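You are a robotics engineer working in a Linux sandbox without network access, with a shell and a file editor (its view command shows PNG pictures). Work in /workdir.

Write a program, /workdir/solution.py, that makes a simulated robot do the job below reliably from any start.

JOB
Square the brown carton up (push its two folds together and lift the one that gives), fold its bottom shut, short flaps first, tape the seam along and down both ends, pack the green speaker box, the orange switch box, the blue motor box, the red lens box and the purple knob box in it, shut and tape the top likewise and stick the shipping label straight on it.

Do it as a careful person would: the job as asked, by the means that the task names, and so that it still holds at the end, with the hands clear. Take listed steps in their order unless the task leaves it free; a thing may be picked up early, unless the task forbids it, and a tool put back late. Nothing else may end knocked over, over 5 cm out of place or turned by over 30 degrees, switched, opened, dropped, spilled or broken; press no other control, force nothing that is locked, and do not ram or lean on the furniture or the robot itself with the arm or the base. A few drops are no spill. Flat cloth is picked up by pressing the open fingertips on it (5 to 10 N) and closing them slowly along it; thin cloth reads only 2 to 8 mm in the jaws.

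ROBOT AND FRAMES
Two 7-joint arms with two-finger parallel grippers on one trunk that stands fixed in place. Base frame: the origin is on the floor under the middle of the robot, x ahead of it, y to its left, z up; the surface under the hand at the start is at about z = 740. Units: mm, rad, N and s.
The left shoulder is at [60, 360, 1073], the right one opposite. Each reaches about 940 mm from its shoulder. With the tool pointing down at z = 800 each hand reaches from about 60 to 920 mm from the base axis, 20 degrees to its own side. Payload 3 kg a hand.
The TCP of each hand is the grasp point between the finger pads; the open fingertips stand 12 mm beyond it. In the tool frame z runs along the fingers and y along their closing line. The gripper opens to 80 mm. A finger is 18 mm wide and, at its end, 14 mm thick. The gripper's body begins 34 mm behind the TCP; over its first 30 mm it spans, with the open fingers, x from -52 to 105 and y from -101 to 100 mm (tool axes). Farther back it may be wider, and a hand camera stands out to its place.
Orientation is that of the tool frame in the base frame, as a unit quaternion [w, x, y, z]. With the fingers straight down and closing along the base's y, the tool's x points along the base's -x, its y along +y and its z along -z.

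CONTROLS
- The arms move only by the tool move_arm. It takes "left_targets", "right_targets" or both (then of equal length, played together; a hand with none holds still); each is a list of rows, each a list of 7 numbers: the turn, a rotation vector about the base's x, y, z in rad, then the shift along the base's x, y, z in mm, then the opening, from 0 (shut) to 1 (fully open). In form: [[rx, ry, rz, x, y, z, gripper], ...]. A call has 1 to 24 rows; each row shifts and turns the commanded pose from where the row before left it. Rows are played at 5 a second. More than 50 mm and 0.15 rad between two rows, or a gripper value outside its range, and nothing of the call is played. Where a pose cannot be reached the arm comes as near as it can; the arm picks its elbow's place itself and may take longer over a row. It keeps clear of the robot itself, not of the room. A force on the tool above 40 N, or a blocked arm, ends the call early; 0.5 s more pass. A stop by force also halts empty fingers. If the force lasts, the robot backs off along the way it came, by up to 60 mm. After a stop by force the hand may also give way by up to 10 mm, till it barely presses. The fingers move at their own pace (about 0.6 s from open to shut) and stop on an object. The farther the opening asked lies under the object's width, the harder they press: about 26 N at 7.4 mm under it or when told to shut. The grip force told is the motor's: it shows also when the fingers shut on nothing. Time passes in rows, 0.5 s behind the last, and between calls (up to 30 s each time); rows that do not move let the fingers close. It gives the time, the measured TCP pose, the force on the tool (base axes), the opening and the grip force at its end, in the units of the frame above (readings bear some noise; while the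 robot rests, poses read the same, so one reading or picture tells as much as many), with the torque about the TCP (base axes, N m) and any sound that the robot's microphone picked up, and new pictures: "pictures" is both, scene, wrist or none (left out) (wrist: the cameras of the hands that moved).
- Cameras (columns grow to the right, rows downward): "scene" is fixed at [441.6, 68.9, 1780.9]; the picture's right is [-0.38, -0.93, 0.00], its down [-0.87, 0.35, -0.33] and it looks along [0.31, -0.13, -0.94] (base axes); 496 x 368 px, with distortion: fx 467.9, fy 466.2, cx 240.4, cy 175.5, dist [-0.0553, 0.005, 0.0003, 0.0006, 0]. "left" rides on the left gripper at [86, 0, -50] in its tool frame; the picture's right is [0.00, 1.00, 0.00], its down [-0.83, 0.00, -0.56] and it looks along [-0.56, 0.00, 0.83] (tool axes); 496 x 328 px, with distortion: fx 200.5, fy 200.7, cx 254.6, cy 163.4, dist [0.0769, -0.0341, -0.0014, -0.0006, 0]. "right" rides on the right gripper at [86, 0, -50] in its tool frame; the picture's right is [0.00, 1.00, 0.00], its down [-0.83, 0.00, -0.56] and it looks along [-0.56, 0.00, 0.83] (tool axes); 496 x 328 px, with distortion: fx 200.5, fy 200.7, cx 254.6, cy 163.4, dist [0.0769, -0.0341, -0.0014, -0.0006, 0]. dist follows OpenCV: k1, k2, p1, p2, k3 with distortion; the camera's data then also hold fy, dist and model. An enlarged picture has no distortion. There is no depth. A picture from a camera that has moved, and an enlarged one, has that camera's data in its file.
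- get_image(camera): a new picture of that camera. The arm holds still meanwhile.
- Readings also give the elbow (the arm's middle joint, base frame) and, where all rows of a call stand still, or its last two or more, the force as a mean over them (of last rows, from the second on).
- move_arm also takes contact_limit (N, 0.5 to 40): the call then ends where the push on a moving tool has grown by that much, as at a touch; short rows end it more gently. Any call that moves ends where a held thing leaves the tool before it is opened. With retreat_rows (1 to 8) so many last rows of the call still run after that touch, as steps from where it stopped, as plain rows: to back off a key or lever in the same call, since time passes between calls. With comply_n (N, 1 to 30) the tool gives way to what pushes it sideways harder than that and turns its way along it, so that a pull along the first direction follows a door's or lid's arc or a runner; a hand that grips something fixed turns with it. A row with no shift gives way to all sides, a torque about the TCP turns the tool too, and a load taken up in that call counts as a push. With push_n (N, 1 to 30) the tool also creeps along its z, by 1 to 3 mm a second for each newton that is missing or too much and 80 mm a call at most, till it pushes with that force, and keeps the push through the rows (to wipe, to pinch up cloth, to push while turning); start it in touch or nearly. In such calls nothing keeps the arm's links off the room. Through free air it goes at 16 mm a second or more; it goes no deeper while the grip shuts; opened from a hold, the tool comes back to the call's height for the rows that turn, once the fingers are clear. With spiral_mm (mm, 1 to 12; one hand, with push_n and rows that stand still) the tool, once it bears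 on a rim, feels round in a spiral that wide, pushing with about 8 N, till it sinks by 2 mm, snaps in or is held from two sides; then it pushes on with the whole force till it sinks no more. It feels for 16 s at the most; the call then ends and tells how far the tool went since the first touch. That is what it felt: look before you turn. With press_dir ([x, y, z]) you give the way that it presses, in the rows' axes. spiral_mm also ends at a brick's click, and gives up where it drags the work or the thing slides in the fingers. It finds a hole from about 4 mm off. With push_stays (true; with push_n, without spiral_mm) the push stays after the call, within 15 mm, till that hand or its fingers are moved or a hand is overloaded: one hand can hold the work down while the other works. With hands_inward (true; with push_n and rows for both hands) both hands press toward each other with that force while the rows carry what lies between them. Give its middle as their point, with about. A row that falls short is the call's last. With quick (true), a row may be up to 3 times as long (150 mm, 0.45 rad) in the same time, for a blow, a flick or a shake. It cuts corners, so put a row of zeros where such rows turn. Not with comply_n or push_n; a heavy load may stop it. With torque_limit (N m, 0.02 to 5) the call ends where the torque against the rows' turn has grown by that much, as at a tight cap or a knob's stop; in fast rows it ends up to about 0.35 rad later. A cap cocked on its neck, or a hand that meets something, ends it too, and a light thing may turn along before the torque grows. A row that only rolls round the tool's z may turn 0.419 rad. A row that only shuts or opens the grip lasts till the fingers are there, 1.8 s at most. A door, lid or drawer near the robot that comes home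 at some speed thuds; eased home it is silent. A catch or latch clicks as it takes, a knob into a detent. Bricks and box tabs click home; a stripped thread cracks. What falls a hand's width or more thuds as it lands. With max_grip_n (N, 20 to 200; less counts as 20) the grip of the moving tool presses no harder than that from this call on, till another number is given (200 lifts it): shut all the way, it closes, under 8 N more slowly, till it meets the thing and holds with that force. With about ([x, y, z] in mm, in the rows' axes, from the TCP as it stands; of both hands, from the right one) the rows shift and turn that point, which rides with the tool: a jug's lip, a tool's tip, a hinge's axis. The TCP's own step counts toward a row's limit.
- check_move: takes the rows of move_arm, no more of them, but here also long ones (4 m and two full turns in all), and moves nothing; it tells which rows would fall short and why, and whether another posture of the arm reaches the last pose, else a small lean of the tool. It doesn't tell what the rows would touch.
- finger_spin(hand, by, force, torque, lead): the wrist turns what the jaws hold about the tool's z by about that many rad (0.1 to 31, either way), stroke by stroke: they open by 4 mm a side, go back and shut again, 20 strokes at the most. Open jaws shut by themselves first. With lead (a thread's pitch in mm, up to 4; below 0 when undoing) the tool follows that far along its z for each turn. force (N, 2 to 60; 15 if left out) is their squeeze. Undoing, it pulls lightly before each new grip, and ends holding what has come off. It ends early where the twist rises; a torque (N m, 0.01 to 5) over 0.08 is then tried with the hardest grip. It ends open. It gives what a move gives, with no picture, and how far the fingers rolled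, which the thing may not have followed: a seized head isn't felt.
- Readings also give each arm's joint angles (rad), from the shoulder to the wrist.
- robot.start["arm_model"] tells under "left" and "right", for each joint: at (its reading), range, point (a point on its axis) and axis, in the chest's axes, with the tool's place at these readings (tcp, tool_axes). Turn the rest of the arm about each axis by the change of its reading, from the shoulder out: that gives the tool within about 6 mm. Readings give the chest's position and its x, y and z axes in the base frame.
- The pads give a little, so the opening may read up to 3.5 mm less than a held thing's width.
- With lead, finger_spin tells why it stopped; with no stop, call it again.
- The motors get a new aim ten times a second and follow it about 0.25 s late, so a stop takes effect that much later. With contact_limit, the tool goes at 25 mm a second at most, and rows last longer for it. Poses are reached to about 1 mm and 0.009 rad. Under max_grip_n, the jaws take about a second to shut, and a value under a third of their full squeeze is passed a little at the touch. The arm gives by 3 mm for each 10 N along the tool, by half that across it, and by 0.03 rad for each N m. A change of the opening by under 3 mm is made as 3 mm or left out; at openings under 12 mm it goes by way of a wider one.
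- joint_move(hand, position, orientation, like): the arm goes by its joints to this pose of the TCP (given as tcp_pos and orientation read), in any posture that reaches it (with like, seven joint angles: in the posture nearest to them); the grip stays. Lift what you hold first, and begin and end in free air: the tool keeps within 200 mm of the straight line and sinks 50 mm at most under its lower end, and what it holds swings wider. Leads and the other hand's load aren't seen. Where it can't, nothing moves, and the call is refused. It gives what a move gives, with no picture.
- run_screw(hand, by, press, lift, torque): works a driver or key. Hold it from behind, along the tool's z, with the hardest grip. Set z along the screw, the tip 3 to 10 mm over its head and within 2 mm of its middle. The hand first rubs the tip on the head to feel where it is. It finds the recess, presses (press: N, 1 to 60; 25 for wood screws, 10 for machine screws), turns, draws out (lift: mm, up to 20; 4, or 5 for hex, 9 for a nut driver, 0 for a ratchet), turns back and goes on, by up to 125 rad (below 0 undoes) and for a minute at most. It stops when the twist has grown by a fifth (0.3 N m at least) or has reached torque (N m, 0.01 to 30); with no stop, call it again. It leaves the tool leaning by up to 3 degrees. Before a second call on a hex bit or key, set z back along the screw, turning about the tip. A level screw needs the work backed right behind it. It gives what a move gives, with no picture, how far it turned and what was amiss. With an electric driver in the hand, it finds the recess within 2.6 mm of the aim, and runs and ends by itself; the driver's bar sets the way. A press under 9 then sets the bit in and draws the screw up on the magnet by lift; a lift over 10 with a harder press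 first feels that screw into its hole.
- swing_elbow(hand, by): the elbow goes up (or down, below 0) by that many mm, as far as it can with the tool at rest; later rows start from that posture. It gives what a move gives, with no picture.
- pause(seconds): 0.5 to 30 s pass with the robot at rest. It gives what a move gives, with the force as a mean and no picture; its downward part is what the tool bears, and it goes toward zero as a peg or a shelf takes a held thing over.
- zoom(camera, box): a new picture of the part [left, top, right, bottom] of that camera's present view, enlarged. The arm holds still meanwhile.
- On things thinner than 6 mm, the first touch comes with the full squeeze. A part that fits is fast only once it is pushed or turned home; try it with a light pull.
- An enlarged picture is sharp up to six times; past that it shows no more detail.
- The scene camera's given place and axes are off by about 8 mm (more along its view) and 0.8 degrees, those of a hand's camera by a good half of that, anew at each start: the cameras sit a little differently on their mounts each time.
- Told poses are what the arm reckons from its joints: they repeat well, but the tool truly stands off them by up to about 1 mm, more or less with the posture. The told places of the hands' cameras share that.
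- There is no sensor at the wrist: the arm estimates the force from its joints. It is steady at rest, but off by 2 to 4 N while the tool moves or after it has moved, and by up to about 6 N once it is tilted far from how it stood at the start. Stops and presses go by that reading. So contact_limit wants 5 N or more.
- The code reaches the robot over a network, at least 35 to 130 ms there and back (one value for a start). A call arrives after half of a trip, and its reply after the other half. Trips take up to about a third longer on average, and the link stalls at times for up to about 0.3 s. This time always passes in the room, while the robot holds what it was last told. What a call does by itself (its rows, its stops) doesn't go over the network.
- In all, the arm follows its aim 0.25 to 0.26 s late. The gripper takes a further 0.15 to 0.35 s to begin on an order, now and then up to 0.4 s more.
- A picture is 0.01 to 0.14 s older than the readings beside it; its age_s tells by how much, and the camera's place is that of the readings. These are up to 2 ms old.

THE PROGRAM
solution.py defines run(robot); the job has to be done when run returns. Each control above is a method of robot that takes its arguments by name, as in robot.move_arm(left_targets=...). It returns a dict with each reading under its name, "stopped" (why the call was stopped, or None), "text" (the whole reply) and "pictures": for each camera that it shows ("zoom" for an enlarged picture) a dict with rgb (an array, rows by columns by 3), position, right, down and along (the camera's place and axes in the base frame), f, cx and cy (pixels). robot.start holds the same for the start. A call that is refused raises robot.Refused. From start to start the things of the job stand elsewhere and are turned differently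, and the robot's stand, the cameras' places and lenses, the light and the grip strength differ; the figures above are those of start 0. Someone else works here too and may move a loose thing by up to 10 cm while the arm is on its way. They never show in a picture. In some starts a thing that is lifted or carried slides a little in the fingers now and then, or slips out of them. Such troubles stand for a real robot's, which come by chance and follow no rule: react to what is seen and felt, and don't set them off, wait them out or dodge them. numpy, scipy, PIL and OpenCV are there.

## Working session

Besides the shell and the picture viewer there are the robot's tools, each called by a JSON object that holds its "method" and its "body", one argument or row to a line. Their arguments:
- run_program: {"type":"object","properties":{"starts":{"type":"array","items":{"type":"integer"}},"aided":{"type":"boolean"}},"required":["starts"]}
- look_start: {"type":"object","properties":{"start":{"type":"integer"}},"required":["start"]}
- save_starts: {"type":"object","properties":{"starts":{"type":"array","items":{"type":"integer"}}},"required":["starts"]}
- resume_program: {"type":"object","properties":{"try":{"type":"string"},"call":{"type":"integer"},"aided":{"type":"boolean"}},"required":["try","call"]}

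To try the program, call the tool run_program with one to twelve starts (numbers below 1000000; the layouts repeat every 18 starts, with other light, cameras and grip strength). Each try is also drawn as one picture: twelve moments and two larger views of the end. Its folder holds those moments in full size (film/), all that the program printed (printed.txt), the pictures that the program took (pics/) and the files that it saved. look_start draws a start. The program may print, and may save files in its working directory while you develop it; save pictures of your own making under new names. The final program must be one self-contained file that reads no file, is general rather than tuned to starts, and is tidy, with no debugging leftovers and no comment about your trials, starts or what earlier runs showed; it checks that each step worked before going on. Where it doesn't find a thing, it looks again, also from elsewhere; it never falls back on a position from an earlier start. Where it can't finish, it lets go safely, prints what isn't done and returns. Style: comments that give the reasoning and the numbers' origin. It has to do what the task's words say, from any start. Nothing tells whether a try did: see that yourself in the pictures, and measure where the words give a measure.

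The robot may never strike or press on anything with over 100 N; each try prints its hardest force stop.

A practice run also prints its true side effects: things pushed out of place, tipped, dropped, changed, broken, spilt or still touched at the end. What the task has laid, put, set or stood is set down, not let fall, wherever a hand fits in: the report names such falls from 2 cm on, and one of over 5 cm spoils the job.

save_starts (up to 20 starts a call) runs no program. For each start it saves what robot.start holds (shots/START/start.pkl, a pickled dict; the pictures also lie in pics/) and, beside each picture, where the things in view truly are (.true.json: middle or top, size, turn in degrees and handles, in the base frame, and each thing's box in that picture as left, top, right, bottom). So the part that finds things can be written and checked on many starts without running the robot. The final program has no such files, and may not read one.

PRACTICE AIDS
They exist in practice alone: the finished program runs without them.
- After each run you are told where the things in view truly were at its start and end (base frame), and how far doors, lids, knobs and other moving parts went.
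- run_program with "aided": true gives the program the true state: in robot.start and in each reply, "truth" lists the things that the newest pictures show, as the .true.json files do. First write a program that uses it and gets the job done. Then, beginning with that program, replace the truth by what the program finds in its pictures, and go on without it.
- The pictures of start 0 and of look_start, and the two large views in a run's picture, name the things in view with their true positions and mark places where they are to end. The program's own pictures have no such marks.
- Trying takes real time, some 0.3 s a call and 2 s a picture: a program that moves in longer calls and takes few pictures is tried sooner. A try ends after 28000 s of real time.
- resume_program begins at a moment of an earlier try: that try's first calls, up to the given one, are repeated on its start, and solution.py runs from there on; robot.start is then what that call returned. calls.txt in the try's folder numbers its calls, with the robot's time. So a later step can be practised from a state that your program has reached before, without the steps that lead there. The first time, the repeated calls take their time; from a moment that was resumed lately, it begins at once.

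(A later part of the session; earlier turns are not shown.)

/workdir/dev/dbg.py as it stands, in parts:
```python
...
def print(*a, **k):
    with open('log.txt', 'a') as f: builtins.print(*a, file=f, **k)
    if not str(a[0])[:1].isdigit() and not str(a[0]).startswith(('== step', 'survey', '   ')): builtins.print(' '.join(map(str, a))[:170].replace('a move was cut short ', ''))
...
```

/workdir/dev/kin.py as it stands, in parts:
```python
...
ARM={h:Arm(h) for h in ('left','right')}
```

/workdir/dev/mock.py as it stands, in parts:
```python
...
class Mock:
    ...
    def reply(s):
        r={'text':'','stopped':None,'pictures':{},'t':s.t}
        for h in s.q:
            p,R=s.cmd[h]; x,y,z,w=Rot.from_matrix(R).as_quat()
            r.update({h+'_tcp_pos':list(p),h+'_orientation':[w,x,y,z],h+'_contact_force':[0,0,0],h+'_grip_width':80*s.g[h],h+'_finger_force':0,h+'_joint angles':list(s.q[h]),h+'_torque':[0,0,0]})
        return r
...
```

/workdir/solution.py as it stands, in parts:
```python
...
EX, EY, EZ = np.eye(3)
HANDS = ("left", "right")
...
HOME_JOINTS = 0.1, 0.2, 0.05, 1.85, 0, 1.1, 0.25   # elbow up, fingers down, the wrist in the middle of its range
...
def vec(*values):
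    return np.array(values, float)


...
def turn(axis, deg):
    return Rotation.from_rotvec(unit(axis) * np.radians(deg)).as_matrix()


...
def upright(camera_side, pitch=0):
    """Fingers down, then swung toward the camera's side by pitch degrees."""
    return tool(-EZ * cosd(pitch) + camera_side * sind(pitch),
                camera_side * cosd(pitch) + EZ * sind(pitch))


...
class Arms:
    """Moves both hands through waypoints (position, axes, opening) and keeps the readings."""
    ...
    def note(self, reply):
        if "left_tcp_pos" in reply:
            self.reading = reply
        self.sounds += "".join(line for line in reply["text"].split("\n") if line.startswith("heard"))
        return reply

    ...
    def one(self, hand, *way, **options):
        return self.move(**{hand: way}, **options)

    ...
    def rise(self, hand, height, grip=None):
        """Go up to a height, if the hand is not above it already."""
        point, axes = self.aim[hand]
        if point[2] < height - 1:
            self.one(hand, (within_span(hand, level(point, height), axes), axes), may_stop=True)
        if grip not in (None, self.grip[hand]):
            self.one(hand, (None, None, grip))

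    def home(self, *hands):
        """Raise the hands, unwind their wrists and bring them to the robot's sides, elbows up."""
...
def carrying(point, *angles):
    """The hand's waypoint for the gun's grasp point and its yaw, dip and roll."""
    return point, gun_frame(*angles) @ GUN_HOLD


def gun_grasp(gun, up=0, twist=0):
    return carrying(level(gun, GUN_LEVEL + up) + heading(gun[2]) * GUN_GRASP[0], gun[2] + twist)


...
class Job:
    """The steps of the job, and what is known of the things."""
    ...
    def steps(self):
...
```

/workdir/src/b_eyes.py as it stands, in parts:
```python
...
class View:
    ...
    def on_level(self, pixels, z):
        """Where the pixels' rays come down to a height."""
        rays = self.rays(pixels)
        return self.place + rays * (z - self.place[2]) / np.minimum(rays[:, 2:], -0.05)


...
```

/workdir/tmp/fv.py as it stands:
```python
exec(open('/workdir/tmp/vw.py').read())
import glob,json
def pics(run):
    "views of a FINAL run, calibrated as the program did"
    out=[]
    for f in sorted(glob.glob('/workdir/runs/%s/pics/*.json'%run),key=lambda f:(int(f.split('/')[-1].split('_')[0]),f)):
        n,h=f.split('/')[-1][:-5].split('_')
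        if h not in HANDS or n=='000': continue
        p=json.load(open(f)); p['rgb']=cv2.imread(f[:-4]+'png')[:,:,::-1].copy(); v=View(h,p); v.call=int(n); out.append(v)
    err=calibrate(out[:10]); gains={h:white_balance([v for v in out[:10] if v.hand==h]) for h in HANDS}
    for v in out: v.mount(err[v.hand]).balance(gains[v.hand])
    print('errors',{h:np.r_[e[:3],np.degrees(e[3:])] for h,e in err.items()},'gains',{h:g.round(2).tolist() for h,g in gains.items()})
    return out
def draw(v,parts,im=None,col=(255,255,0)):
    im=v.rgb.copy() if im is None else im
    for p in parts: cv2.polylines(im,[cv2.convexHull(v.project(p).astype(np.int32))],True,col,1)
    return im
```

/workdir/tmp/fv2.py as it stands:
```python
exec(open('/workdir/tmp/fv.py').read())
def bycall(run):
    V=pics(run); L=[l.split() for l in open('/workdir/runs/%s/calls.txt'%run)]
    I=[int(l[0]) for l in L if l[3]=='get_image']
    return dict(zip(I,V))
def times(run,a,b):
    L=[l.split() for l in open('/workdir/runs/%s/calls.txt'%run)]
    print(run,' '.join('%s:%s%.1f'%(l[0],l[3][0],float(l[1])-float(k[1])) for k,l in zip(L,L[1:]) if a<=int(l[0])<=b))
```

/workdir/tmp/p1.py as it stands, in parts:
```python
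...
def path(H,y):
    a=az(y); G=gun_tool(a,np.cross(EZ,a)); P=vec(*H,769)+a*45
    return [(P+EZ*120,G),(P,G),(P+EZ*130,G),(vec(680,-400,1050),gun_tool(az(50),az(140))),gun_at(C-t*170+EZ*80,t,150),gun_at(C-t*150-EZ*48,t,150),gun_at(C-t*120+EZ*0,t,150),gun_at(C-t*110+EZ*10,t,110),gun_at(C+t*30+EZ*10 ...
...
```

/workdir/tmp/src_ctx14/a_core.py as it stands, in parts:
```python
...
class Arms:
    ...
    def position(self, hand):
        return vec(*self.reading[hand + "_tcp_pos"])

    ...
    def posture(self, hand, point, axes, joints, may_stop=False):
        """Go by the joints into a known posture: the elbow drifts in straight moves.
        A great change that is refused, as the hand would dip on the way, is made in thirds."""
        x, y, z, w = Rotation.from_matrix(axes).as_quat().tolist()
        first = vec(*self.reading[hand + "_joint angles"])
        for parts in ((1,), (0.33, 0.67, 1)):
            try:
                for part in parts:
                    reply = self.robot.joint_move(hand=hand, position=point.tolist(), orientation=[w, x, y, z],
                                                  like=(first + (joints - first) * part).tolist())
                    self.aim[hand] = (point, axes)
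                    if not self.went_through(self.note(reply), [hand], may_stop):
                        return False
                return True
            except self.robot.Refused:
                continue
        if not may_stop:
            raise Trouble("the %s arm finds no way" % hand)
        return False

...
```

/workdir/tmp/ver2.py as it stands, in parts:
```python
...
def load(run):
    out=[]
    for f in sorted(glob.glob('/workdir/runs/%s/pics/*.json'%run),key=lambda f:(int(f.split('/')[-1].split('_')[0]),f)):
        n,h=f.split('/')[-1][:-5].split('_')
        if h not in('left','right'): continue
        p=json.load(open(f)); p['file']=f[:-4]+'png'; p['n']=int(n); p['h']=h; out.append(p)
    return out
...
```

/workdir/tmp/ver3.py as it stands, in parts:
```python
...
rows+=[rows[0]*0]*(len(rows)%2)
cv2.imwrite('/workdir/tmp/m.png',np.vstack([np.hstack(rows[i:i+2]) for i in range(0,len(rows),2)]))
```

View /workdir/tmp/ma.png

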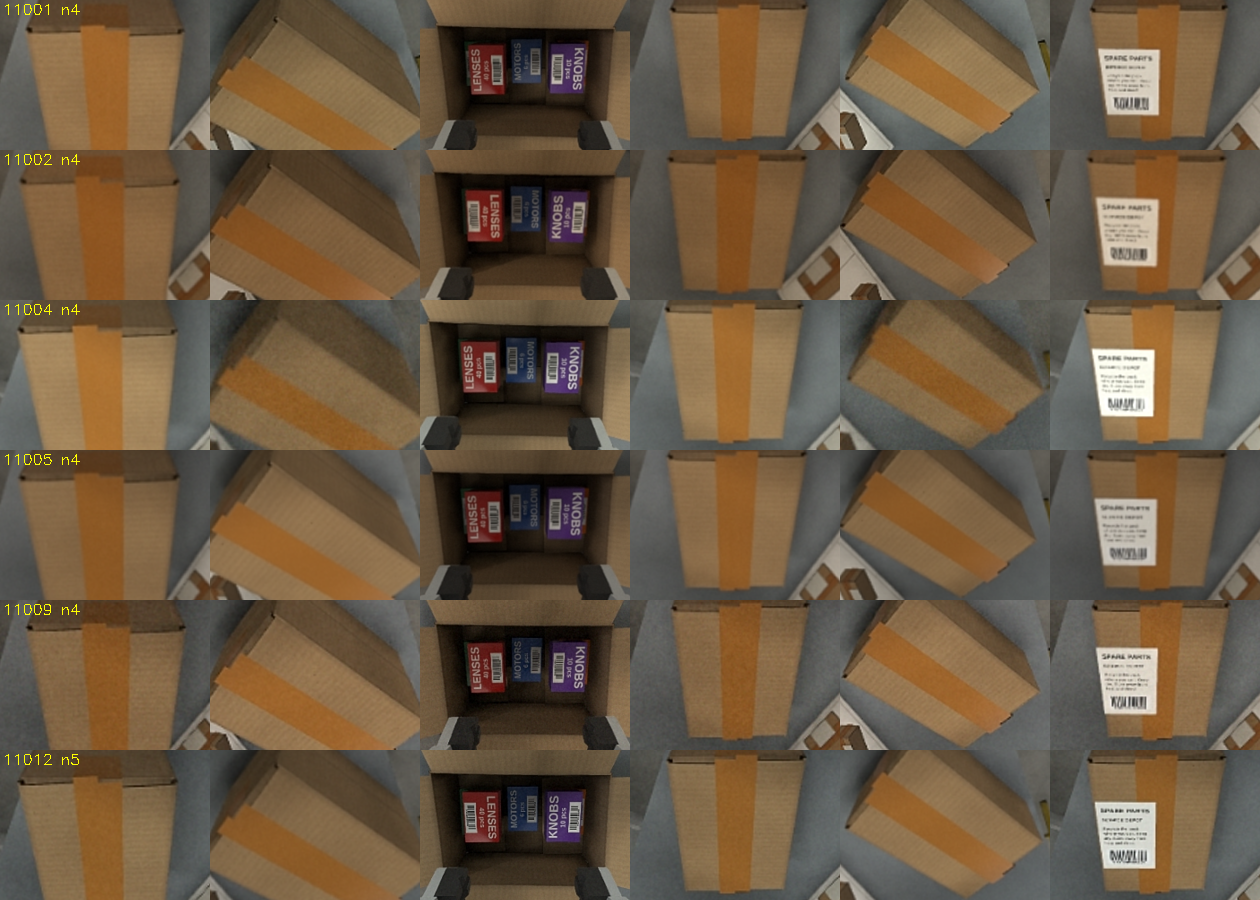

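View /workdir/tmp/mb.png

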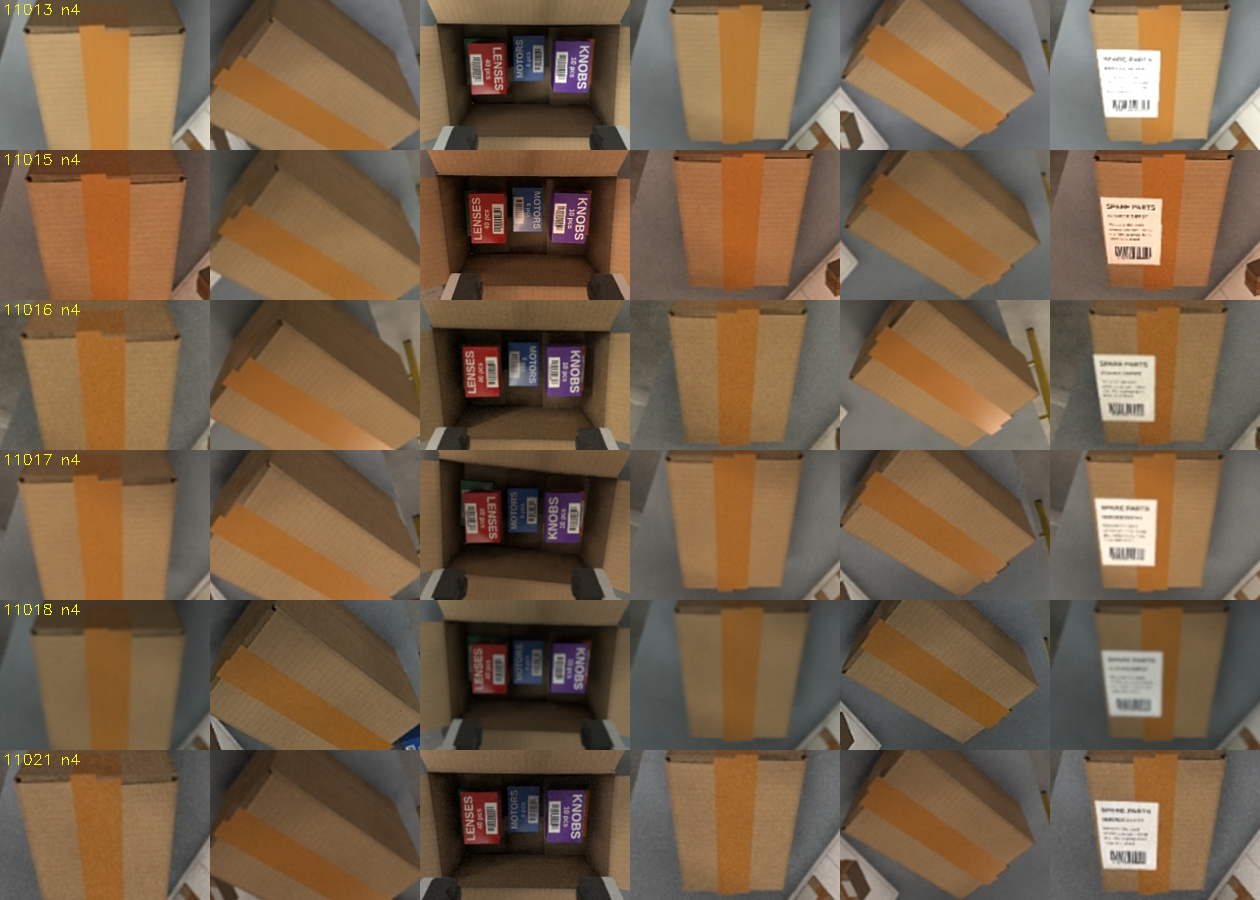

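View /workdir/tmp/mc.png

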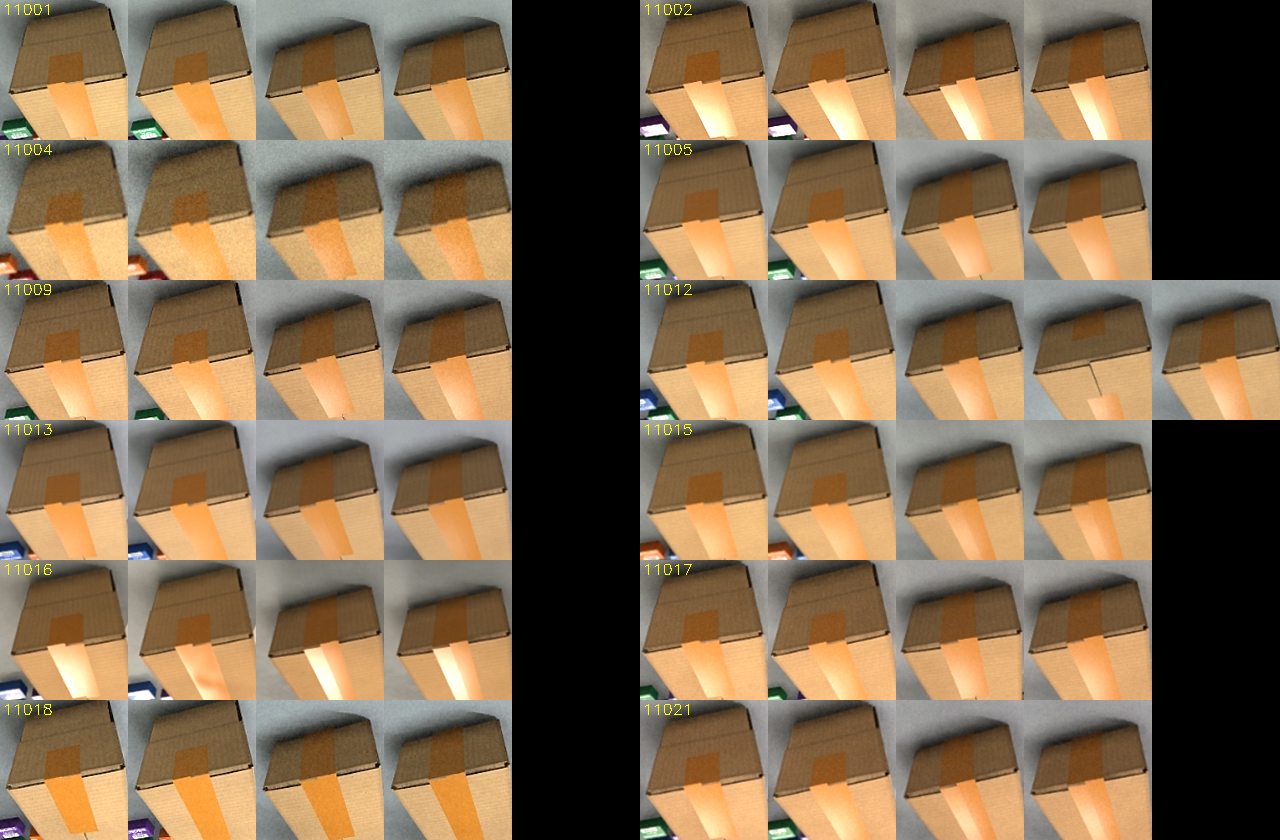

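```bash
cd /workdir && ls dev tmp/*.py shots | head -120 | tr '\n' ' '; grep -n "HOME_JOINTS =" solution.py; python3 - <<'E'
import pickle,glob,numpy as np
from scipy.spatial.transform import Rotation as R
from scipy.optimize import least_squares
import solution as S
st=pickle.load(open(sorted(glob.glob('shots/*/start.pkl'))[0],'rb'))
M=st['arm_model']['right']; 
J=M['joints'] if 'joints' in M else [M[k] for k in M if k not in('tcp','tool_axes')]
chest=np.array(st['chest position'])
def fk(q):
    Rm=np.eye(3); t=np.zeros(3); pts=[]
    for j,a in zip(J,q):
        p=np.array(j['point']); r=R.from_rotvec(np.array(j['axis'])*(a-j['at'])).as_matrix()
        pts.append(Rm@p+t+chest)
        t=t+Rm@(p-r@p); Rm=Rm@r
    return Rm@np.array(M['tcp'])+t+chest, Rm@np.array(M['tool_axes']).T, pts
def ik(p,A,q0):
    f=lambda q:np.r_[fk(q)[0]-p,300*R.from_matrix(fk(q)[1]@A.T).as_rotvec(),0.5*(q-q0)]
    return least_squares(f,q0).x
print(fk([j['at'] for j in J])[:2], st['right_tcp_pos'])
qh=ik(S.vec(670,-300,1060),S.upright(-S.EX),np.array(S.HOME_JOINTS))
q=qh
for y in (150,125,100): q=ik(*S.carrying(S.vec(680,-400,1050),y),q)
q2=ik(*S.carrying(S.vec(680,-400,1050),60),np.array((1.3, 0.8, -1.45, 2.0, 1.1, 1.3, 0.95)))
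print(qh.round(2),q.round(2),q2.round(2))
for s in np.linspace(0,1,7):
    p,A,pts=fk(q+(q2-q)*s); print(round(s,2),p.round(),'cam',(p+A@[105,0,-60]).round(),'y+',(p+A@[0,100,-50]).round(),'y-',(p+A@[0,-100,-50]).round(),'elb',pts[3].round(),'wr',pts[5].round())
E
```

```text
25:HOME_JOINTS = 0.1, 0.2, 0.05, 1.85, 0, 1.1, 0.25   # elbow up, fingers down, the wrist in the middle of its range
Traceback (most recent call last):
  File "<stdin>", line 19, in <module>
TypeError: list indices must be integers or slices, not str
```

```bash
cd /workdir && python3 - <<'E'
import glob,cv2,numpy as np
exec(open('/workdir/tmp/fv2.py').read())
B=bycall('095_start11012')
ims=[]
for k in (710,711,718,732,734,736):
    im=cv2.resize(B[k].rgb,(420,278),interpolation=cv2.INTER_AREA); cv2.putText(im,str(k),(2,14),0,0.5,(255,255,0),1); ims.append(im)
cv2.imwrite('/workdir/tmp/m.png',np.vstack([np.hstack(ims[:3]),np.hstack(ims[3:])])[:,:,::-1])
for r in ('095_start11012','093_start10022','091_start9014','094_start10022'):
    L=[l.split() for l in open('/workdir/runs/%s/calls.txt'%r)]
    print(r,[(l[0],round(float(l[1])-float(k[1]),1)) for k,l in zip(L,L[1:]) if l[3][0]=='j' and 2.0<float(l[1])-float(k[1])<3.9 and int(l[0])>150])
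E
```

```text
errors {'left': array([0.6, 1. , 0.5, 0.4, 0. , 0.2]), 'right': array([-1.1,  1.6,  5.3, -0. ,  0. ,  0.1])} gains {'left': [1.22, 1.15, 1.14], 'right': [1.26, 1.21, 1.21]}
095_start11012 [('185', 3.0), ('245', 2.9), ('306', 2.9), ('365', 3.0), ('439', 2.5), ('466', 2.8), ('493', 3.0), ('511', 2.9), ('529', 3.0), ('591', 2.9), ('660', 2.9), ('722', 2.1), ('726', 2.1), ('762', 3.0), ('822', 3.0), ('838', 3.7)]
093_start10022 [('185', 3.0), ('241', 2.9), ('302', 2.9), ('358', 3.0), ('459', 2.9), ('486', 3.0), ('504', 3.0), ('522', 3.0), ('584', 3.0), ('641', 2.9), ('703', 2.9), ('758', 2.9), ('774', 3.8)]
091_start9014 [('185', 2.9), ('246', 2.9), ('307', 3.0), ('369', 3.0), ('470', 2.9), ('497', 3.1), ('515', 2.8), ('533', 3.0), ('596', 2.9), ('657', 2.9), ('719', 3.0), ('779', 2.9), ('795', 3.8)]
094_start10022 [('167', 2.1), ('220', 3.0), ('276', 3.0), ('337', 2.9), ('392', 2.9), ('493', 2.8), ('520', 3.1), ('547', 3.7), ('551', 3.0), ('569', 2.9), ('587', 3.0), ('649', 3.3), ('709', 2.9), ('771', 2.9), ('827', 2.8), ('877', 3.8)]
```

View /workdir/tmp/m.png

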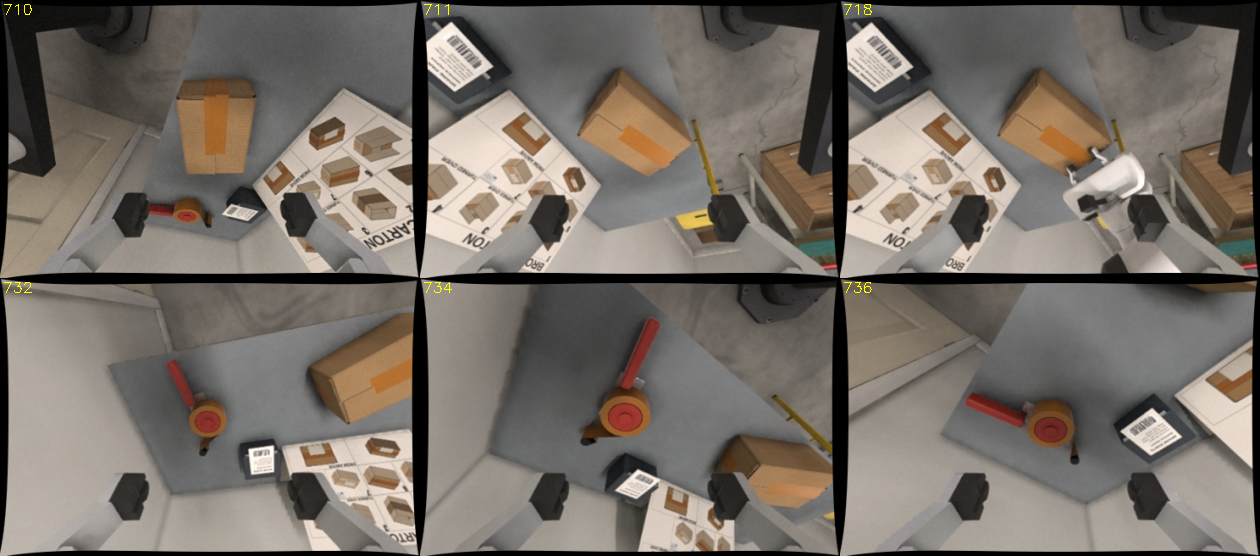

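```bash
cd /workdir && cat dev/kin.py | head -50; python3 - <<'E'
exec(open('/workdir/tmp/fv2.py').read())
B=bycall('095_start11012')
v=B[734]; s=496/420
print('edge',v.on_level(np.array([[493-420,452-278],[510-420,370-278],[535-420,290-278]])*s,740).round())
v=B[732]; print('edge',v.on_level(np.array([[108,365-278],[170,493-278]])*s,740).round())
E
python3 - <<'E'
import sys; sys.path.insert(0,'/workdir/dev'); sys.path.insert(0,'/workdir')
import numpy as np, solution as S
from kin import ARM
A=ARM['right']
def ik(p,R,q):
    r=A.ik(p,R,np.array(q,float)); return np.array(r[0] if isinstance(r,tuple) else r)
qh=ik(S.vec(670,-300,1060),S.upright(-S.EX),S.HOME_JOINTS); q=qh
for y in np.linspace(180,100,9): q=ik(*S.carrying(S.vec(680,-400,1050),y),q)
q2=ik(*S.carrying(S.vec(680,-400,1050),60),(1.3, 0.8, -1.45, 2.0, 1.1, 1.3, 0.95))
print(qh.round(2),q.round(2),q2.round(2))
for s in np.linspace(0,1,7):
    r=A.fk(q+(q2-q)*s); p,R=r[0],r[1]
    print(round(s,2),p.round(),'cam',(p+R@[105,0,-60]).round(),'y+',(p+R@[0,100,-50]).round(),'y-',(p+R@[0,-100,-50]).round())
E
```

```text
import pickle, numpy as np
from scipy.spatial.transform import Rotation as Rot
from scipy.optimize import least_squares
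AM=pickle.load(open('/workdir/shots/0/start.pkl','rb'))['arm_model']
CH=np.array([0,0,1073.])
def rodr(a,t):
    K=np.array([[0,-a[2],a[1]],[a[2],0,-a[0]],[-a[1],a[0],0]])
    return np.eye(3)+np.sin(t)*K+(1-np.cos(t))*K@K
class Arm:
    def __init__(s,h):
        m=AM[h]; s.at=np.array(m['at']); s.rng=np.array(m['range']); s.P=np.array(m['point'])+CH
        s.A=np.array(m['axis']); s.A/=np.linalg.norm(s.A,axis=1)[:,None]
        s.tcp=np.array(m['tcp'])+CH; s.R=Rot.from_matrix(np.array(m['tool_axes']).T).as_matrix()
    def fk(s,q,full=False):
        R=np.eye(3); t=np.zeros(3); P=[];A=[]
        for i in range(7):
            P.append(R@s.P[i]+t); A.append(R@s.A[i])
            Q=rodr(s.A[i],q[i]-s.at[i]); t=t+R@(s.P[i]-Q@s.P[i]); R=R@Q
        if full: return R@s.tcp+t,R@s.R,np.array(P),np.array(A)
        return R@s.tcp+t,R@s.R
    def ik(s,p,R,q0=None,it=100,mar=0.03,null=0.1):
        q=(s.at if q0 is None else q0).copy(); mid=s.rng.mean(1); half=(s.rng[:,1]-s.rng[:,0])/2
        for k in range(it):
            a,B,P,A=s.fk(q,True)
            e=np.r_[(p-a)/300,Rot.from_matrix(R@B.T).as_rotvec()]
            if np.linalg.norm(e)<1e-4 and k>10: break
            J=np.vstack([np.cross(A,a-P).T/300,A.T])
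            Ji=J.T@np.linalg.inv(J@J.T+1e-3*np.eye(6))
            u=(q-mid)/half
            dq=Ji@e+(np.eye(7)-np.linalg.pinv(J)@J)@(-null*u**5*(k<it*0.7))
            n=np.abs(dq).max()
            if n>0.3: dq*=0.3/n
            q=np.clip(q+dq,s.rng[:,0]+mar,s.rng[:,1]-mar)
        a,B=s.fk(q)
        return q,np.linalg.norm(p-a),np.linalg.norm(Rot.from_matrix(R@B.T).as_rotvec())
    def margin(s,q): return np.minimum(q-s.rng[:,0],s.rng[:,1]-q)
    def best(s,p,R,n=20,seed=0):
        rs=np.random.RandomState(seed); out=[]
        for k in range(n):
            q0=s.at if k==0 else s.rng[:,0]+rs.rand(7)*(s.rng[:,1]-s.rng[:,0])
            q,e,r=s.ik(p,R,q0)
            if e<2 and r<0.02: out.append((s.margin(q).min(),q))
        return sorted(out,key=lambda x:-x[0])
ARM={h:Arm(h) for h in ('left','right')}
errors {'left': array([0.6, 1. , 0.5, 0.4, 0. , 0.2]), 'right': array([-1.1,  1.6,  5.3, -0. ,  0. ,  0.1])} gains {'left': [1.22, 1.15, 1.14], 'right': [1.26, 1.21, 1.21]}
edge [[1073. -678.  740.]
 [ 777. -692.  740.]
 [ 608. -688.  740.]]
edge [[ 511. -682.  740.]
 [1072. -686.  740.]]
[ 0.06  0.2   0.04  1.83 -0.01  1.11  0.1 ] [-0.02  0.34 -0.2   1.68  0.5   1.35  1.02] [ 1.04  0.74 -1.49  1.9   1.23  1.38  1.28]
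0.0 [ 680. -400. 1050.] cam [ 668. -333. 1150.] y+ [ 782. -404. 1095.] y- [ 585. -439. 1095.]
0.17 [ 673. -399. 1008.] cam [ 679. -335. 1111.] y+ [ 778. -417. 1044.] y- [ 579. -428. 1061.]
0.33 [ 668. -401.  980.] cam [ 688. -339. 1082.] y+ [ 771. -432. 1009.] y- [ 574. -419. 1039.]
0.5 [ 665. -406.  968.] cam [ 696. -344. 1068.] y+ [ 765. -449.  994.] y- [ 572. -410. 1030.]
0.67 [ 667. -409.  975.] cam [ 704. -349. 1073.] y+ [ 761. -463. 1004.] y- [ 573. -401. 1036.]
0.83 [ 673. -409. 1002.] cam [ 711. -349. 1100.] y+ [ 758. -471. 1038.] y- [ 578. -388. 1057.]
1.0 [ 680. -400. 1050.] cam [ 714. -341. 1150.] y+ [ 756. -469. 1095.] y- [ 582. -369. 1095.]
```

```bash
cd /workdir && cp tmp/final_095.py solution.py && cat >> solution.py <<'E'


def run(robot):
    arms = Arms(robot)
    jm = robot.joint_move
    def go(point, axes, joints, parts):
        x, y, z, w = Rotation.from_matrix(axes).as_quat().tolist()
        first = vec(*arms.reading["right_joint angles"])
        print(" from", first.round(2))
        for part in parts:
            t = arms.reading["t"]
            try:
                r = jm(hand="right", position=point.tolist(), orientation=[w, x, y, z], like=(first + (vec(*joints) - first) * part).tolist())
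            except robot.Refused as e:
                print("  refused", e); continue
            arms.note(r); arms.aim["right"] = (point, axes)
            print("  ", part, round(r["t"] - t, 2), np.round(r["right_joint angles"], 2), r["stopped"], r["right_tcp_pos"], repr(r["text"][:110]))
    arms.home(*HANDS)
    gun = vec(674, -456, 11)
    for parts in ((1,), (0.33, 0.67, 1), (1,)):
        arms.one("right", carrying(vec(680, -400, 1050), 100))
        go(*carrying(vec(680, -400, 1050), 60), (1.3, 0.8, -1.45, 2.0, 1.1, 1.3, 0.95), parts)
        arms.one("right", gun_grasp(gun, 220, 15))
        arms.rise("right", 1000)
        point, axes = arms.aim["right"]
        place = vec(670, -300, 1060)
        roll = -np.degrees(arms.reading["right_joint angles"][6] - HOME_JOINTS[6])
        arms.one("right", *[(point + (place - point) * part, axes @ turn(EZ, roll * part)) for part in (0.33, 0.67, 1)], (place, upright(-EX)), may_stop=True)
        go(place, upright(-EX), HOME_JOINTS, parts)
E
```

```text
(no output)
```

{"method": "resume_program", "body": {
  "try": "095_start11012",
  "call": 1
}}

```text
start 11012: the program ran to its end; ended at 58 s after 26 calls; force stops 0; side effects: none; picture: runs/096_start11012/film.png
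truly, at the start (base frame, mm): green speaker box middle [806.0, 150.0, 757.0], turned -12.0 degrees; brown carton inside top [658.0, -8.0, 818.0], turned -104.0 degrees; orange switch box middle [634.0, 316.0, 757.0], turned -6.0 degrees; blue motor box middle [706.0, 162.0, 757.0], turned 3.0 degrees; red lens box middle [720.0, 312.0, 757.0], turned -85.0 degrees; purple knob box middle [809.0, 262.0, 757.0], turned 82.0 degrees; shipping label middle [870.0, -295.0, 815.0], turned -90.0 degrees; brown carton back bottom flap middle [578.0, -142.0, 751.0], turned to 0.0 degrees (shut 90.0, open 0.0); brown carton right bottom flap middle [573.0, -177.0, 744.0], turned to -0.0 degrees (shut 90.0, open 0.0); brown carton back wall middle [664.0, -164.0, 751.0], turned to 178.0 degrees (shut 90.0, open 0.0); brown carton front bottom flap middle [615.0, 3.0, 742.0], turned to 0.0 degrees (shut 90.0, open 0.0); brown carton left bottom flap middle [628.0, 36.0, 748.0], turned to 0.0 degrees (shut 90.0, open 0.0); brown carton back top flap middle [750.0, -186.0, 751.0], turned to 0.0 degrees (shut 90.0, open 0.0); brown carton left wall middle [710.0, 15.0, 748.0], turned to 2.0 degrees (shut 90.0, open 0.0); brown carton front top flap middle [788.0, -41.0, 742.0], turned to 0.0 degrees (shut 90.0, open 0.0); brown carton left top flap middle [792.0, -6.0, 748.0], turned to 0.0 degrees (shut 90.0, open 0.0)
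truly, at the end (base frame, mm): green speaker box middle [806.0, 150.0, 757.0], turned -12.0 degrees; brown carton inside top [658.0, -8.0, 818.0], turned -104.0 degrees; orange switch box middle [634.0, 316.0, 757.0], turned -6.0 degrees; blue motor box middle [706.0, 162.0, 757.0], turned 3.0 degrees; red lens box middle [720.0, 312.0, 757.0], turned -85.0 degrees; purple knob box middle [809.0, 262.0, 757.0], turned 82.0 degrees; shipping label middle [870.0, -295.0, 815.0], turned -90.0 degrees; red tape gun middle [674.0, -456.0, 769.0], turned 10.0 degrees; brown carton back wall middle [664.0, -164.0, 751.0], turned to 178.0 degrees (shut 90.0, open 0.0); brown carton back top flap middle [750.0, -186.0, 751.0], turned to 0.0 degrees (shut 90.0, open 0.0); brown carton right bottom flap middle [573.0, -177.0, 744.0], turned to -0.0 degrees (shut 90.0, open 0.0); brown carton back bottom flap middle [578.0, -142.0, 751.0], turned to 0.0 degrees (shut 90.0, open 0.0); label feeder middle [896.0, -295.0, 777.0], turned -90.0 degrees; brown carton left bottom flap middle [628.0, 36.0, 748.0], turned to 0.0 degrees (shut 90.0, open 0.0); brown carton left wall middle [710.0, 15.0, 748.0], turned to 2.0 degrees (shut 90.0, open 0.0); brown carton front top flap middle [788.0, -41.0, 742.0], turned to 0.0 degrees (shut 90.0, open 0.0)
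truly, parts that move: brown carton back bottom flap turns from 90 (shut) to 0 (open) degrees: 0 at the start, 0 to 0 on the way, 0 at the end; brown carton right bottom flap turns from 90 (shut) to 0 (open) degrees: -0 at the start, -0 to -0 on the way, -0 at the end; brown carton back wall turns from 90 (shut) to 0 (open) degrees: 178 at the start, 178 to 178 on the way, 178 at the end; brown carton front bottom flap turns from 90 (shut) to 0 (open) degrees: 0 at the start, 0 to 0 on the way, 0 at the end; brown carton left bottom flap turns from 90 (shut) to 0 (open) degrees: 0 at the start, 0 to 0 on the way, 0 at the end; brown carton back top flap turns from 90 (shut) to 0 (open) degrees: 0 at the start, 0 to 0 on the way, 0 at the end; brown carton left wall turns from 90 (shut) to 0 (open) degrees: 2 at the start, 2 to 2 on the way, 2 at the end; brown carton front top flap turns from 90 (shut) to 0 (open) degrees: 0 at the start, 0 to 0 on the way, 0 at the end
 from [-0.06  0.34 -0.15  1.68  0.48  1.34  1.03]
   1 3.0 [ 1.03  0.69 -1.46  1.9   1.19  1.34  1.3 ] None [680.3, -399.4, 1049.7] 't: 12.8\nleft_tcp_pos: [670.0, 300.2, 1059.6]\nleft_orientation: [0.0, -0.001, 1.0, 0.0]\nleft_contact_force: [2.'
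 from [ 1.23  0.66 -1.39  1.79  0.68  1.29 -0.34]
   1 3.2 [ 0.07  0.2   0.03  1.84 -0.01  1.1   0.1 ] None [670.0, -300.3, 1060.2] 't: 23.2\nleft_tcp_pos: [669.9, 300.1, 1059.8]\nleft_orientation: [0.0, -0.001, 1.0, 0.0]\nleft_contact_force: [1.'
 from [-0.08  0.34 -0.13  1.68  0.48  1.34  1.04]
   0.33 2.2 [ 0.73  0.29 -0.96  1.94  0.8   1.03  1.48] None [680.1, -400.0, 1049.6] 't: 28.1\nleft_tcp_pos: [670.0, 300.1, 1059.7]\nleft_orientation: [0.0, -0.001, 1.0, 0.0]\nleft_contact_force: [1.'
   0.67 1.1 [ 0.92  0.42 -1.21  1.92  0.94  1.13  1.4 ] None [680.2, -400.0, 1050.1] 't: 29.2\nleft_tcp_pos: [670.0, 300.3, 1059.6]\nleft_orientation: [0.0, -0.001, 1.0, 0.0]\nleft_contact_force: [0.'
   1 1.2 [ 1.03  0.69 -1.46  1.9   1.19  1.34  1.3 ] None [679.9, -399.8, 1049.6] 't: 30.4\nleft_tcp_pos: [669.9, 300.5, 1059.7]\nleft_orientation: [0.0, -0.001, 1.0, 0.0]\nleft_contact_force: [0.'
 from [ 1.24  0.67 -1.4   1.79  0.68  1.29 -0.34]
   0.33 1.5 [ 0.96  0.34 -0.96  1.82  0.3   1.15 -0.1 ] None [670.0, -300.1, 1060.0] 't: 39.1\nleft_tcp_pos: [670.0, 299.9, 1059.7]\nleft_orientation: [0.0, 0.0, 1.0, 0.0]\nleft_contact_force: [-0.5,'
   0.67 1.6 [ 0.49  0.22 -0.43  1.83  0.1   1.11  0.03] None [669.7, -300.1, 1059.9] 't: 40.7\nleft_tcp_pos: [669.9, 300.0, 1059.8]\nleft_orientation: [0.0, -0.001, 1.0, 0.0]\nleft_contact_force: [0.'
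   1 1.5 [ 0.07  0.21  0.03  1.83 -0.01  1.11  0.1 ] None [670.3, -300.5, 1060.4] 't: 42.2\nleft_tcp_pos: [670.0, 300.3, 1059.7]\nleft_orientation: [0.0, -0.001, 1.0, 0.0]\nleft_contact_force: [1.'
 from [-0.08  0.33 -0.12  1.68  0.48  1.33  1.03]
   1 2.9 [ 1.03  0.69 -1.45  1.9   1.19  1.34  1.3 ] None [680.3, -400.1, 1049.4] 't: 47.8\nleft_tcp_pos: [670.0, 300.2, 1059.6]\nleft_orientation: [0.0, -0.001, 1.0, 0.0]\nleft_contact_force: [1.'
 from [ 1.24  0.68 -1.41  1.79  0.7   1.29 -0.35]
   1 3.0 [ 0.07  0.21  0.03  1.83 -0.01  1.11  0.1 ] None [669.8, -299.7, 1060.4] 't: 58.2\nleft_tcp_pos: [670.0, 300.1, 1059.7]\nleft_orientation: [0.0, -0.001, 1.0, 0.0]\nleft_contact_force: [0.'
```

```bash
cd /workdir && cp tmp/final_095.py solution.py
```

```text
(no output)
```

```bash
cd /workdir && python3 - <<'E'
import sys; sys.path.insert(0,'/workdir/dev')
import numpy as np
from kin import ARM
A=ARM['right']
def path(name,*qs):
    qs=np.array(qs)
    for a,b in zip(qs,qs[1:]):
        P=np.array([A.fk(a+(b-a)*s)[0] for s in np.linspace(0,1,21)])
        print(name,'dip',round(min(P[0,2],P[-1,2])-P[:,2].min()),'range',(P.min(0)-P[0]).round(),(P.max(0)-P[0]).round())
path('in whole',[-0.06,0.34,-0.15,1.68,0.48,1.34,1.03],[1.03,0.69,-1.46,1.9,1.19,1.34,1.3])
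path('in thirds',[-0.08,0.34,-0.13,1.68,0.48,1.34,1.04],[0.73,0.29,-0.96,1.94,0.8,1.03,1.48],[0.92,0.42,-1.21,1.92,0.94,1.13,1.4],[1.03,0.69,-1.46,1.9,1.19,1.34,1.3])
path('out whole',[1.23,0.66,-1.39,1.79,0.68,1.29,-0.34],[0.07,0.2,0.03,1.84,-0.01,1.1,0.1])
path('out thirds',[1.24,0.67,-1.4,1.79,0.68,1.29,-0.34],[0.96,0.34,-0.96,1.82,0.3,1.15,-0.1],[0.49,0.22,-0.43,1.83,0.1,1.11,0.03],[0.07,0.21,0.03,1.83,-0.01,1.11,0.1])
E
```

```text
in whole dip 75 range [-13.  -9. -75.] [2. 1. 5.]
in thirds dip 11 range [  0.   0. -11.] [ 3. 10.  3.]
in thirds dip 3 range [-0. -1. -3.] [0. 0. 2.]
in thirds dip 7 range [-2. -7. -7.] [0. 0. 0.]
out whole dip 85 range [-14. -24. -86.] [0. 0. 0.]
out thirds dip 15 range [ -3.  -8. -18.] [0. 0. 0.]
out thirds dip 8 range [-0. -4. -8.] [2. 0. 4.]
out thirds dip 1 range [-1.  0. -6.] [0. 3. 0.]
```

```bash
cd /workdir && cp src/a_core.py tmp/a_core_095.py && python3 - <<'E'
p='/workdir/src/a_core.py'; s=open(p).read()
for x,y in (('''        A great change that is refused, as the hand would dip on the way, is made in thirds."""
''','''        Where the hand would dip by over 50 mm on the way, the robot refuses or takes a detour, blind to the walls.
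        Rolling the upper arm on the spot dips it by 80 mm, but by 15 mm in thirds: so that, and what is refused,
        is done in thirds."""
'''),
('''        for parts in ((1,), (0.33, 0.67, 1)):
''','''        ways = [(1,), (0.33, 0.67, 1)]
        if abs(joints[2] - first[2]) > 1 and np.linalg.norm(point - self.position(hand)) < 20:
            ways.reverse()
        for parts in ways:
''')):
    assert s.count(x)==1; s=s.replace(x,y)
open(p,'w').write(s)
E
python3 dev/final.py && cp solution.py tmp/final_097.py && diff tmp/final_095.py solution.py; cat >> solution.py <<'E'


_note = Arms.note
class _Enough(BaseException):
    pass
def _noting(self, reply):
    if reply.get("stopped") and "as much as was asked" not in reply["stopped"]:
        print("stop", reply.get("t"), reply["stopped"][:90])
    if reply.get("t", 0) > 820:
        raise _Enough()
    return _note(self, reply)
Arms.note = _noting
_posture = Arms.posture
def _post(self, hand, point, axes, joints, may_stop=False):
    first, t = self.reading[hand + "_joint angles"], self.reading["t"]
    done = _posture(self, hand, point, axes, joints, may_stop)
    if abs(joints[2] - first[2]) > 1:
        print("posture", hand, round(t), round(self.reading["t"] - t, 1), done, np.round(self.reading[hand + "_joint angles"], 2))
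    return done
Arms.posture = _post
def run(robot):
    job = Job(robot)
    try:
        for name, step in job.steps()[:6]:
            step()
            print("done:", name, job.arms.reading["t"], job.flaws)
    except _Enough:
        print("cut off")
E
```

```text
undefined: []
unused: ['run', '_']
2047 lines; longest 125 ; over 130: 0
words: ['start', 'runs', 'tries', 'run']
204c204,206
<         A great change that is refused, as the hand would dip on the way, is made in thirds."""
---
>         Where the hand would dip by over 50 mm on the way, the robot refuses or takes a detour, blind to the walls.
>         Rolling the upper arm on the spot dips it by 80 mm, but by 15 mm in thirds: so that, and what is refused,
>         is done in thirds."""
207c209,212
<         for parts in ((1,), (0.33, 0.67, 1)):
---
>         ways = [(1,), (0.33, 0.67, 1)]
>         if abs(joints[2] - first[2]) > 1 and np.linalg.norm(point - self.position(hand)) < 20:
>             ways.reverse()
>         for parts in ways:
```

{"method": "resume_program", "body": {
  "try": "095_start11012",
  "call": 1
}}

```text
start 11012: the program ran to its end; ended at 697 s after 384 calls; force stops 1, the hardest at 40 N; side effects: none; picture: runs/097_start11012/film.png
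truly, at the start (base frame, mm): green speaker box middle [806.0, 150.0, 757.0], turned -12.0 degrees; brown carton inside top [658.0, -8.0, 818.0], turned -104.0 degrees; orange switch box middle [634.0, 316.0, 757.0], turned -6.0 degrees; blue motor box middle [706.0, 162.0, 757.0], turned 3.0 degrees; red lens box middle [720.0, 312.0, 757.0], turned -85.0 degrees; purple knob box middle [809.0, 262.0, 757.0], turned 82.0 degrees; shipping label middle [870.0, -295.0, 815.0], turned -90.0 degrees; brown carton back bottom flap middle [578.0, -142.0, 751.0], turned to 0.0 degrees (shut 90.0, open 0.0); brown carton right bottom flap middle [573.0, -177.0, 744.0], turned to -0.0 degrees (shut 90.0, open 0.0); brown carton back wall middle [664.0, -164.0, 751.0], turned to 178.0 degrees (shut 90.0, open 0.0); brown carton front bottom flap middle [615.0, 3.0, 742.0], turned to 0.0 degrees (shut 90.0, open 0.0); brown carton left bottom flap middle [628.0, 36.0, 748.0], turned to 0.0 degrees (shut 90.0, open 0.0); brown carton back top flap middle [750.0, -186.0, 751.0], turned to 0.0 degrees (shut 90.0, open 0.0); brown carton left wall middle [710.0, 15.0, 748.0], turned to 2.0 degrees (shut 90.0, open 0.0); brown carton front top flap middle [788.0, -41.0, 742.0], turned to 0.0 degrees (shut 90.0, open 0.0); brown carton left top flap middle [792.0, -6.0, 748.0], turned to 0.0 degrees (shut 90.0, open 0.0)
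truly, at the end (base frame, mm): brown carton middle [701.0, 27.0, 866.0], turned 117.0 degrees; green speaker box middle [755.0, 299.0, 757.0], turned 25.0 degrees; brown carton inside top [633.0, -8.0, 911.0], turned 117.0 degrees; orange switch box middle [634.0, 316.0, 757.0], turned -6.0 degrees; blue motor box middle [817.0, 229.0, 757.0], turned 25.0 degrees; red lens box middle [715.0, 379.0, 757.0], turned -156.0 degrees; purple knob box middle [816.0, 379.0, 757.0], turned 25.0 degrees; shipping label middle [870.0, -295.0, 815.0], turned -90.0 degrees; brown carton right bottom flap middle [597.0, 59.0, 912.0], turned to 92.0 degrees (shut 90.0, open 0.0); brown carton back bottom flap middle [596.0, -21.0, 917.0], turned to 90.4 degrees (shut 90.0, open 0.0); brown carton left bottom flap middle [667.0, -70.0, 913.0], turned to 90.4 degrees (shut 90.0, open 0.0); brown carton front bottom flap middle [667.0, 10.0, 917.0], turned to 90.2 degrees (shut 90.0, open 0.0); brown carton right wall middle [580.0, 94.0, 866.0], turned to 87.7 degrees (shut 90.0, open 0.0); brown carton back wall middle [562.0, -38.0, 866.0], turned to 92.3 degrees (shut 90.0, open 0.0); brown carton left wall middle [683.0, -105.0, 866.0], turned to 87.7 degrees (shut 90.0, open 0.0); brown carton right top flap middle [581.0, 94.0, 782.0], turned to -0.0 degrees (shut 90.0, open 0.0)
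truly, parts that move: brown carton back bottom flap turns from 90 (shut) to 0 (open) degrees: 0 at the start, -2.2 to 90.4 on the way, 90.4 at the end; brown carton right bottom flap turns from 90 (shut) to 0 (open) degrees: -0 at the start, -0 to 153.2 on the way, 92 at the end; brown carton back wall turns from 90 (shut) to 0 (open) degrees: 178 at the start, 45 to 178 on the way, 92.3 at the end; brown carton front bottom flap turns from 90 (shut) to 0 (open) degrees: 0 at the start, 0 to 90.3 on the way, 90.2 at the end; brown carton left bottom flap turns from 90 (shut) to 0 (open) degrees: 0 at the start, 0 to 148.4 on the way, 90.4 at the end; brown carton back top flap turns from 90 (shut) to 0 (open) degrees: 0 at the start, -0.1 to 1.5 on the way, 0.3 at the end; brown carton left wall turns from 90 (shut) to 0 (open) degrees: 2 at the start, 2 to 135 on the way, 87.7 at the end; brown carton front top flap turns from 90 (shut) to 0 (open) degrees: 0 at the start, 0 to 1.4 on the way, 0.6 at the end
done: find the things 12.1 []
stop 38.0 stopped in row 4 (left hand): the force on the tool passed its limit at 40 N (the readings
done: make room for the carton 137.8 []
done: square the carton up 244.1 []
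done: stand it bottom up 269.8 []
done: fold its bottom shut 337.2 []
posture right 356 4.5 True [ 1.03  0.69 -1.46  1.9   1.19  1.34  1.3 ]
posture right 463 4.4 True [ 0.07  0.21  0.03  1.83 -0.    1.11  0.1 ]
posture right 569 4.5 True [ 1.04  0.69 -1.46  1.9   1.19  1.34  1.29]
posture right 677 4.4 True [ 0.07  0.21  0.03  1.83 -0.    1.11  0.1 ]
done: tape its bottom 696.8 []
```

```bash
cd /workdir && cp tmp/final_097.py solution.py
```

```text
(no output)
```

```bash
cd /workdir && sed -n 20,32p runs/097_start11012/calls.txt; cmp solution.py tmp/final_097.py && python3 -c "import solution; print('imports')"; grep -n "open(\|pickle\|truth\|imwrite" solution.py; tail -5 solution.py
```

```text
20 18.9 s joint_move
21 21.8 s move_arm
22 22.6 s joint_move
23 27.3 s joint_move
24 27.3 s get_image
25 31.3 s joint_move
26 33.7 s move_arm
27 35.3 s move_arm
28 36.4 s move_arm
29 38.0 s move_arm
30 39.3 s move_arm
31 40.1 s move_arm
32 41.6 s move_arm
imports
    try:
        job.arms.draw_back()
        job.arms.move(**{hand: [(None, None, 1.0)] for hand in HANDS})
    except Trouble as trouble:
        print("The hands could not be brought home:", trouble)
```

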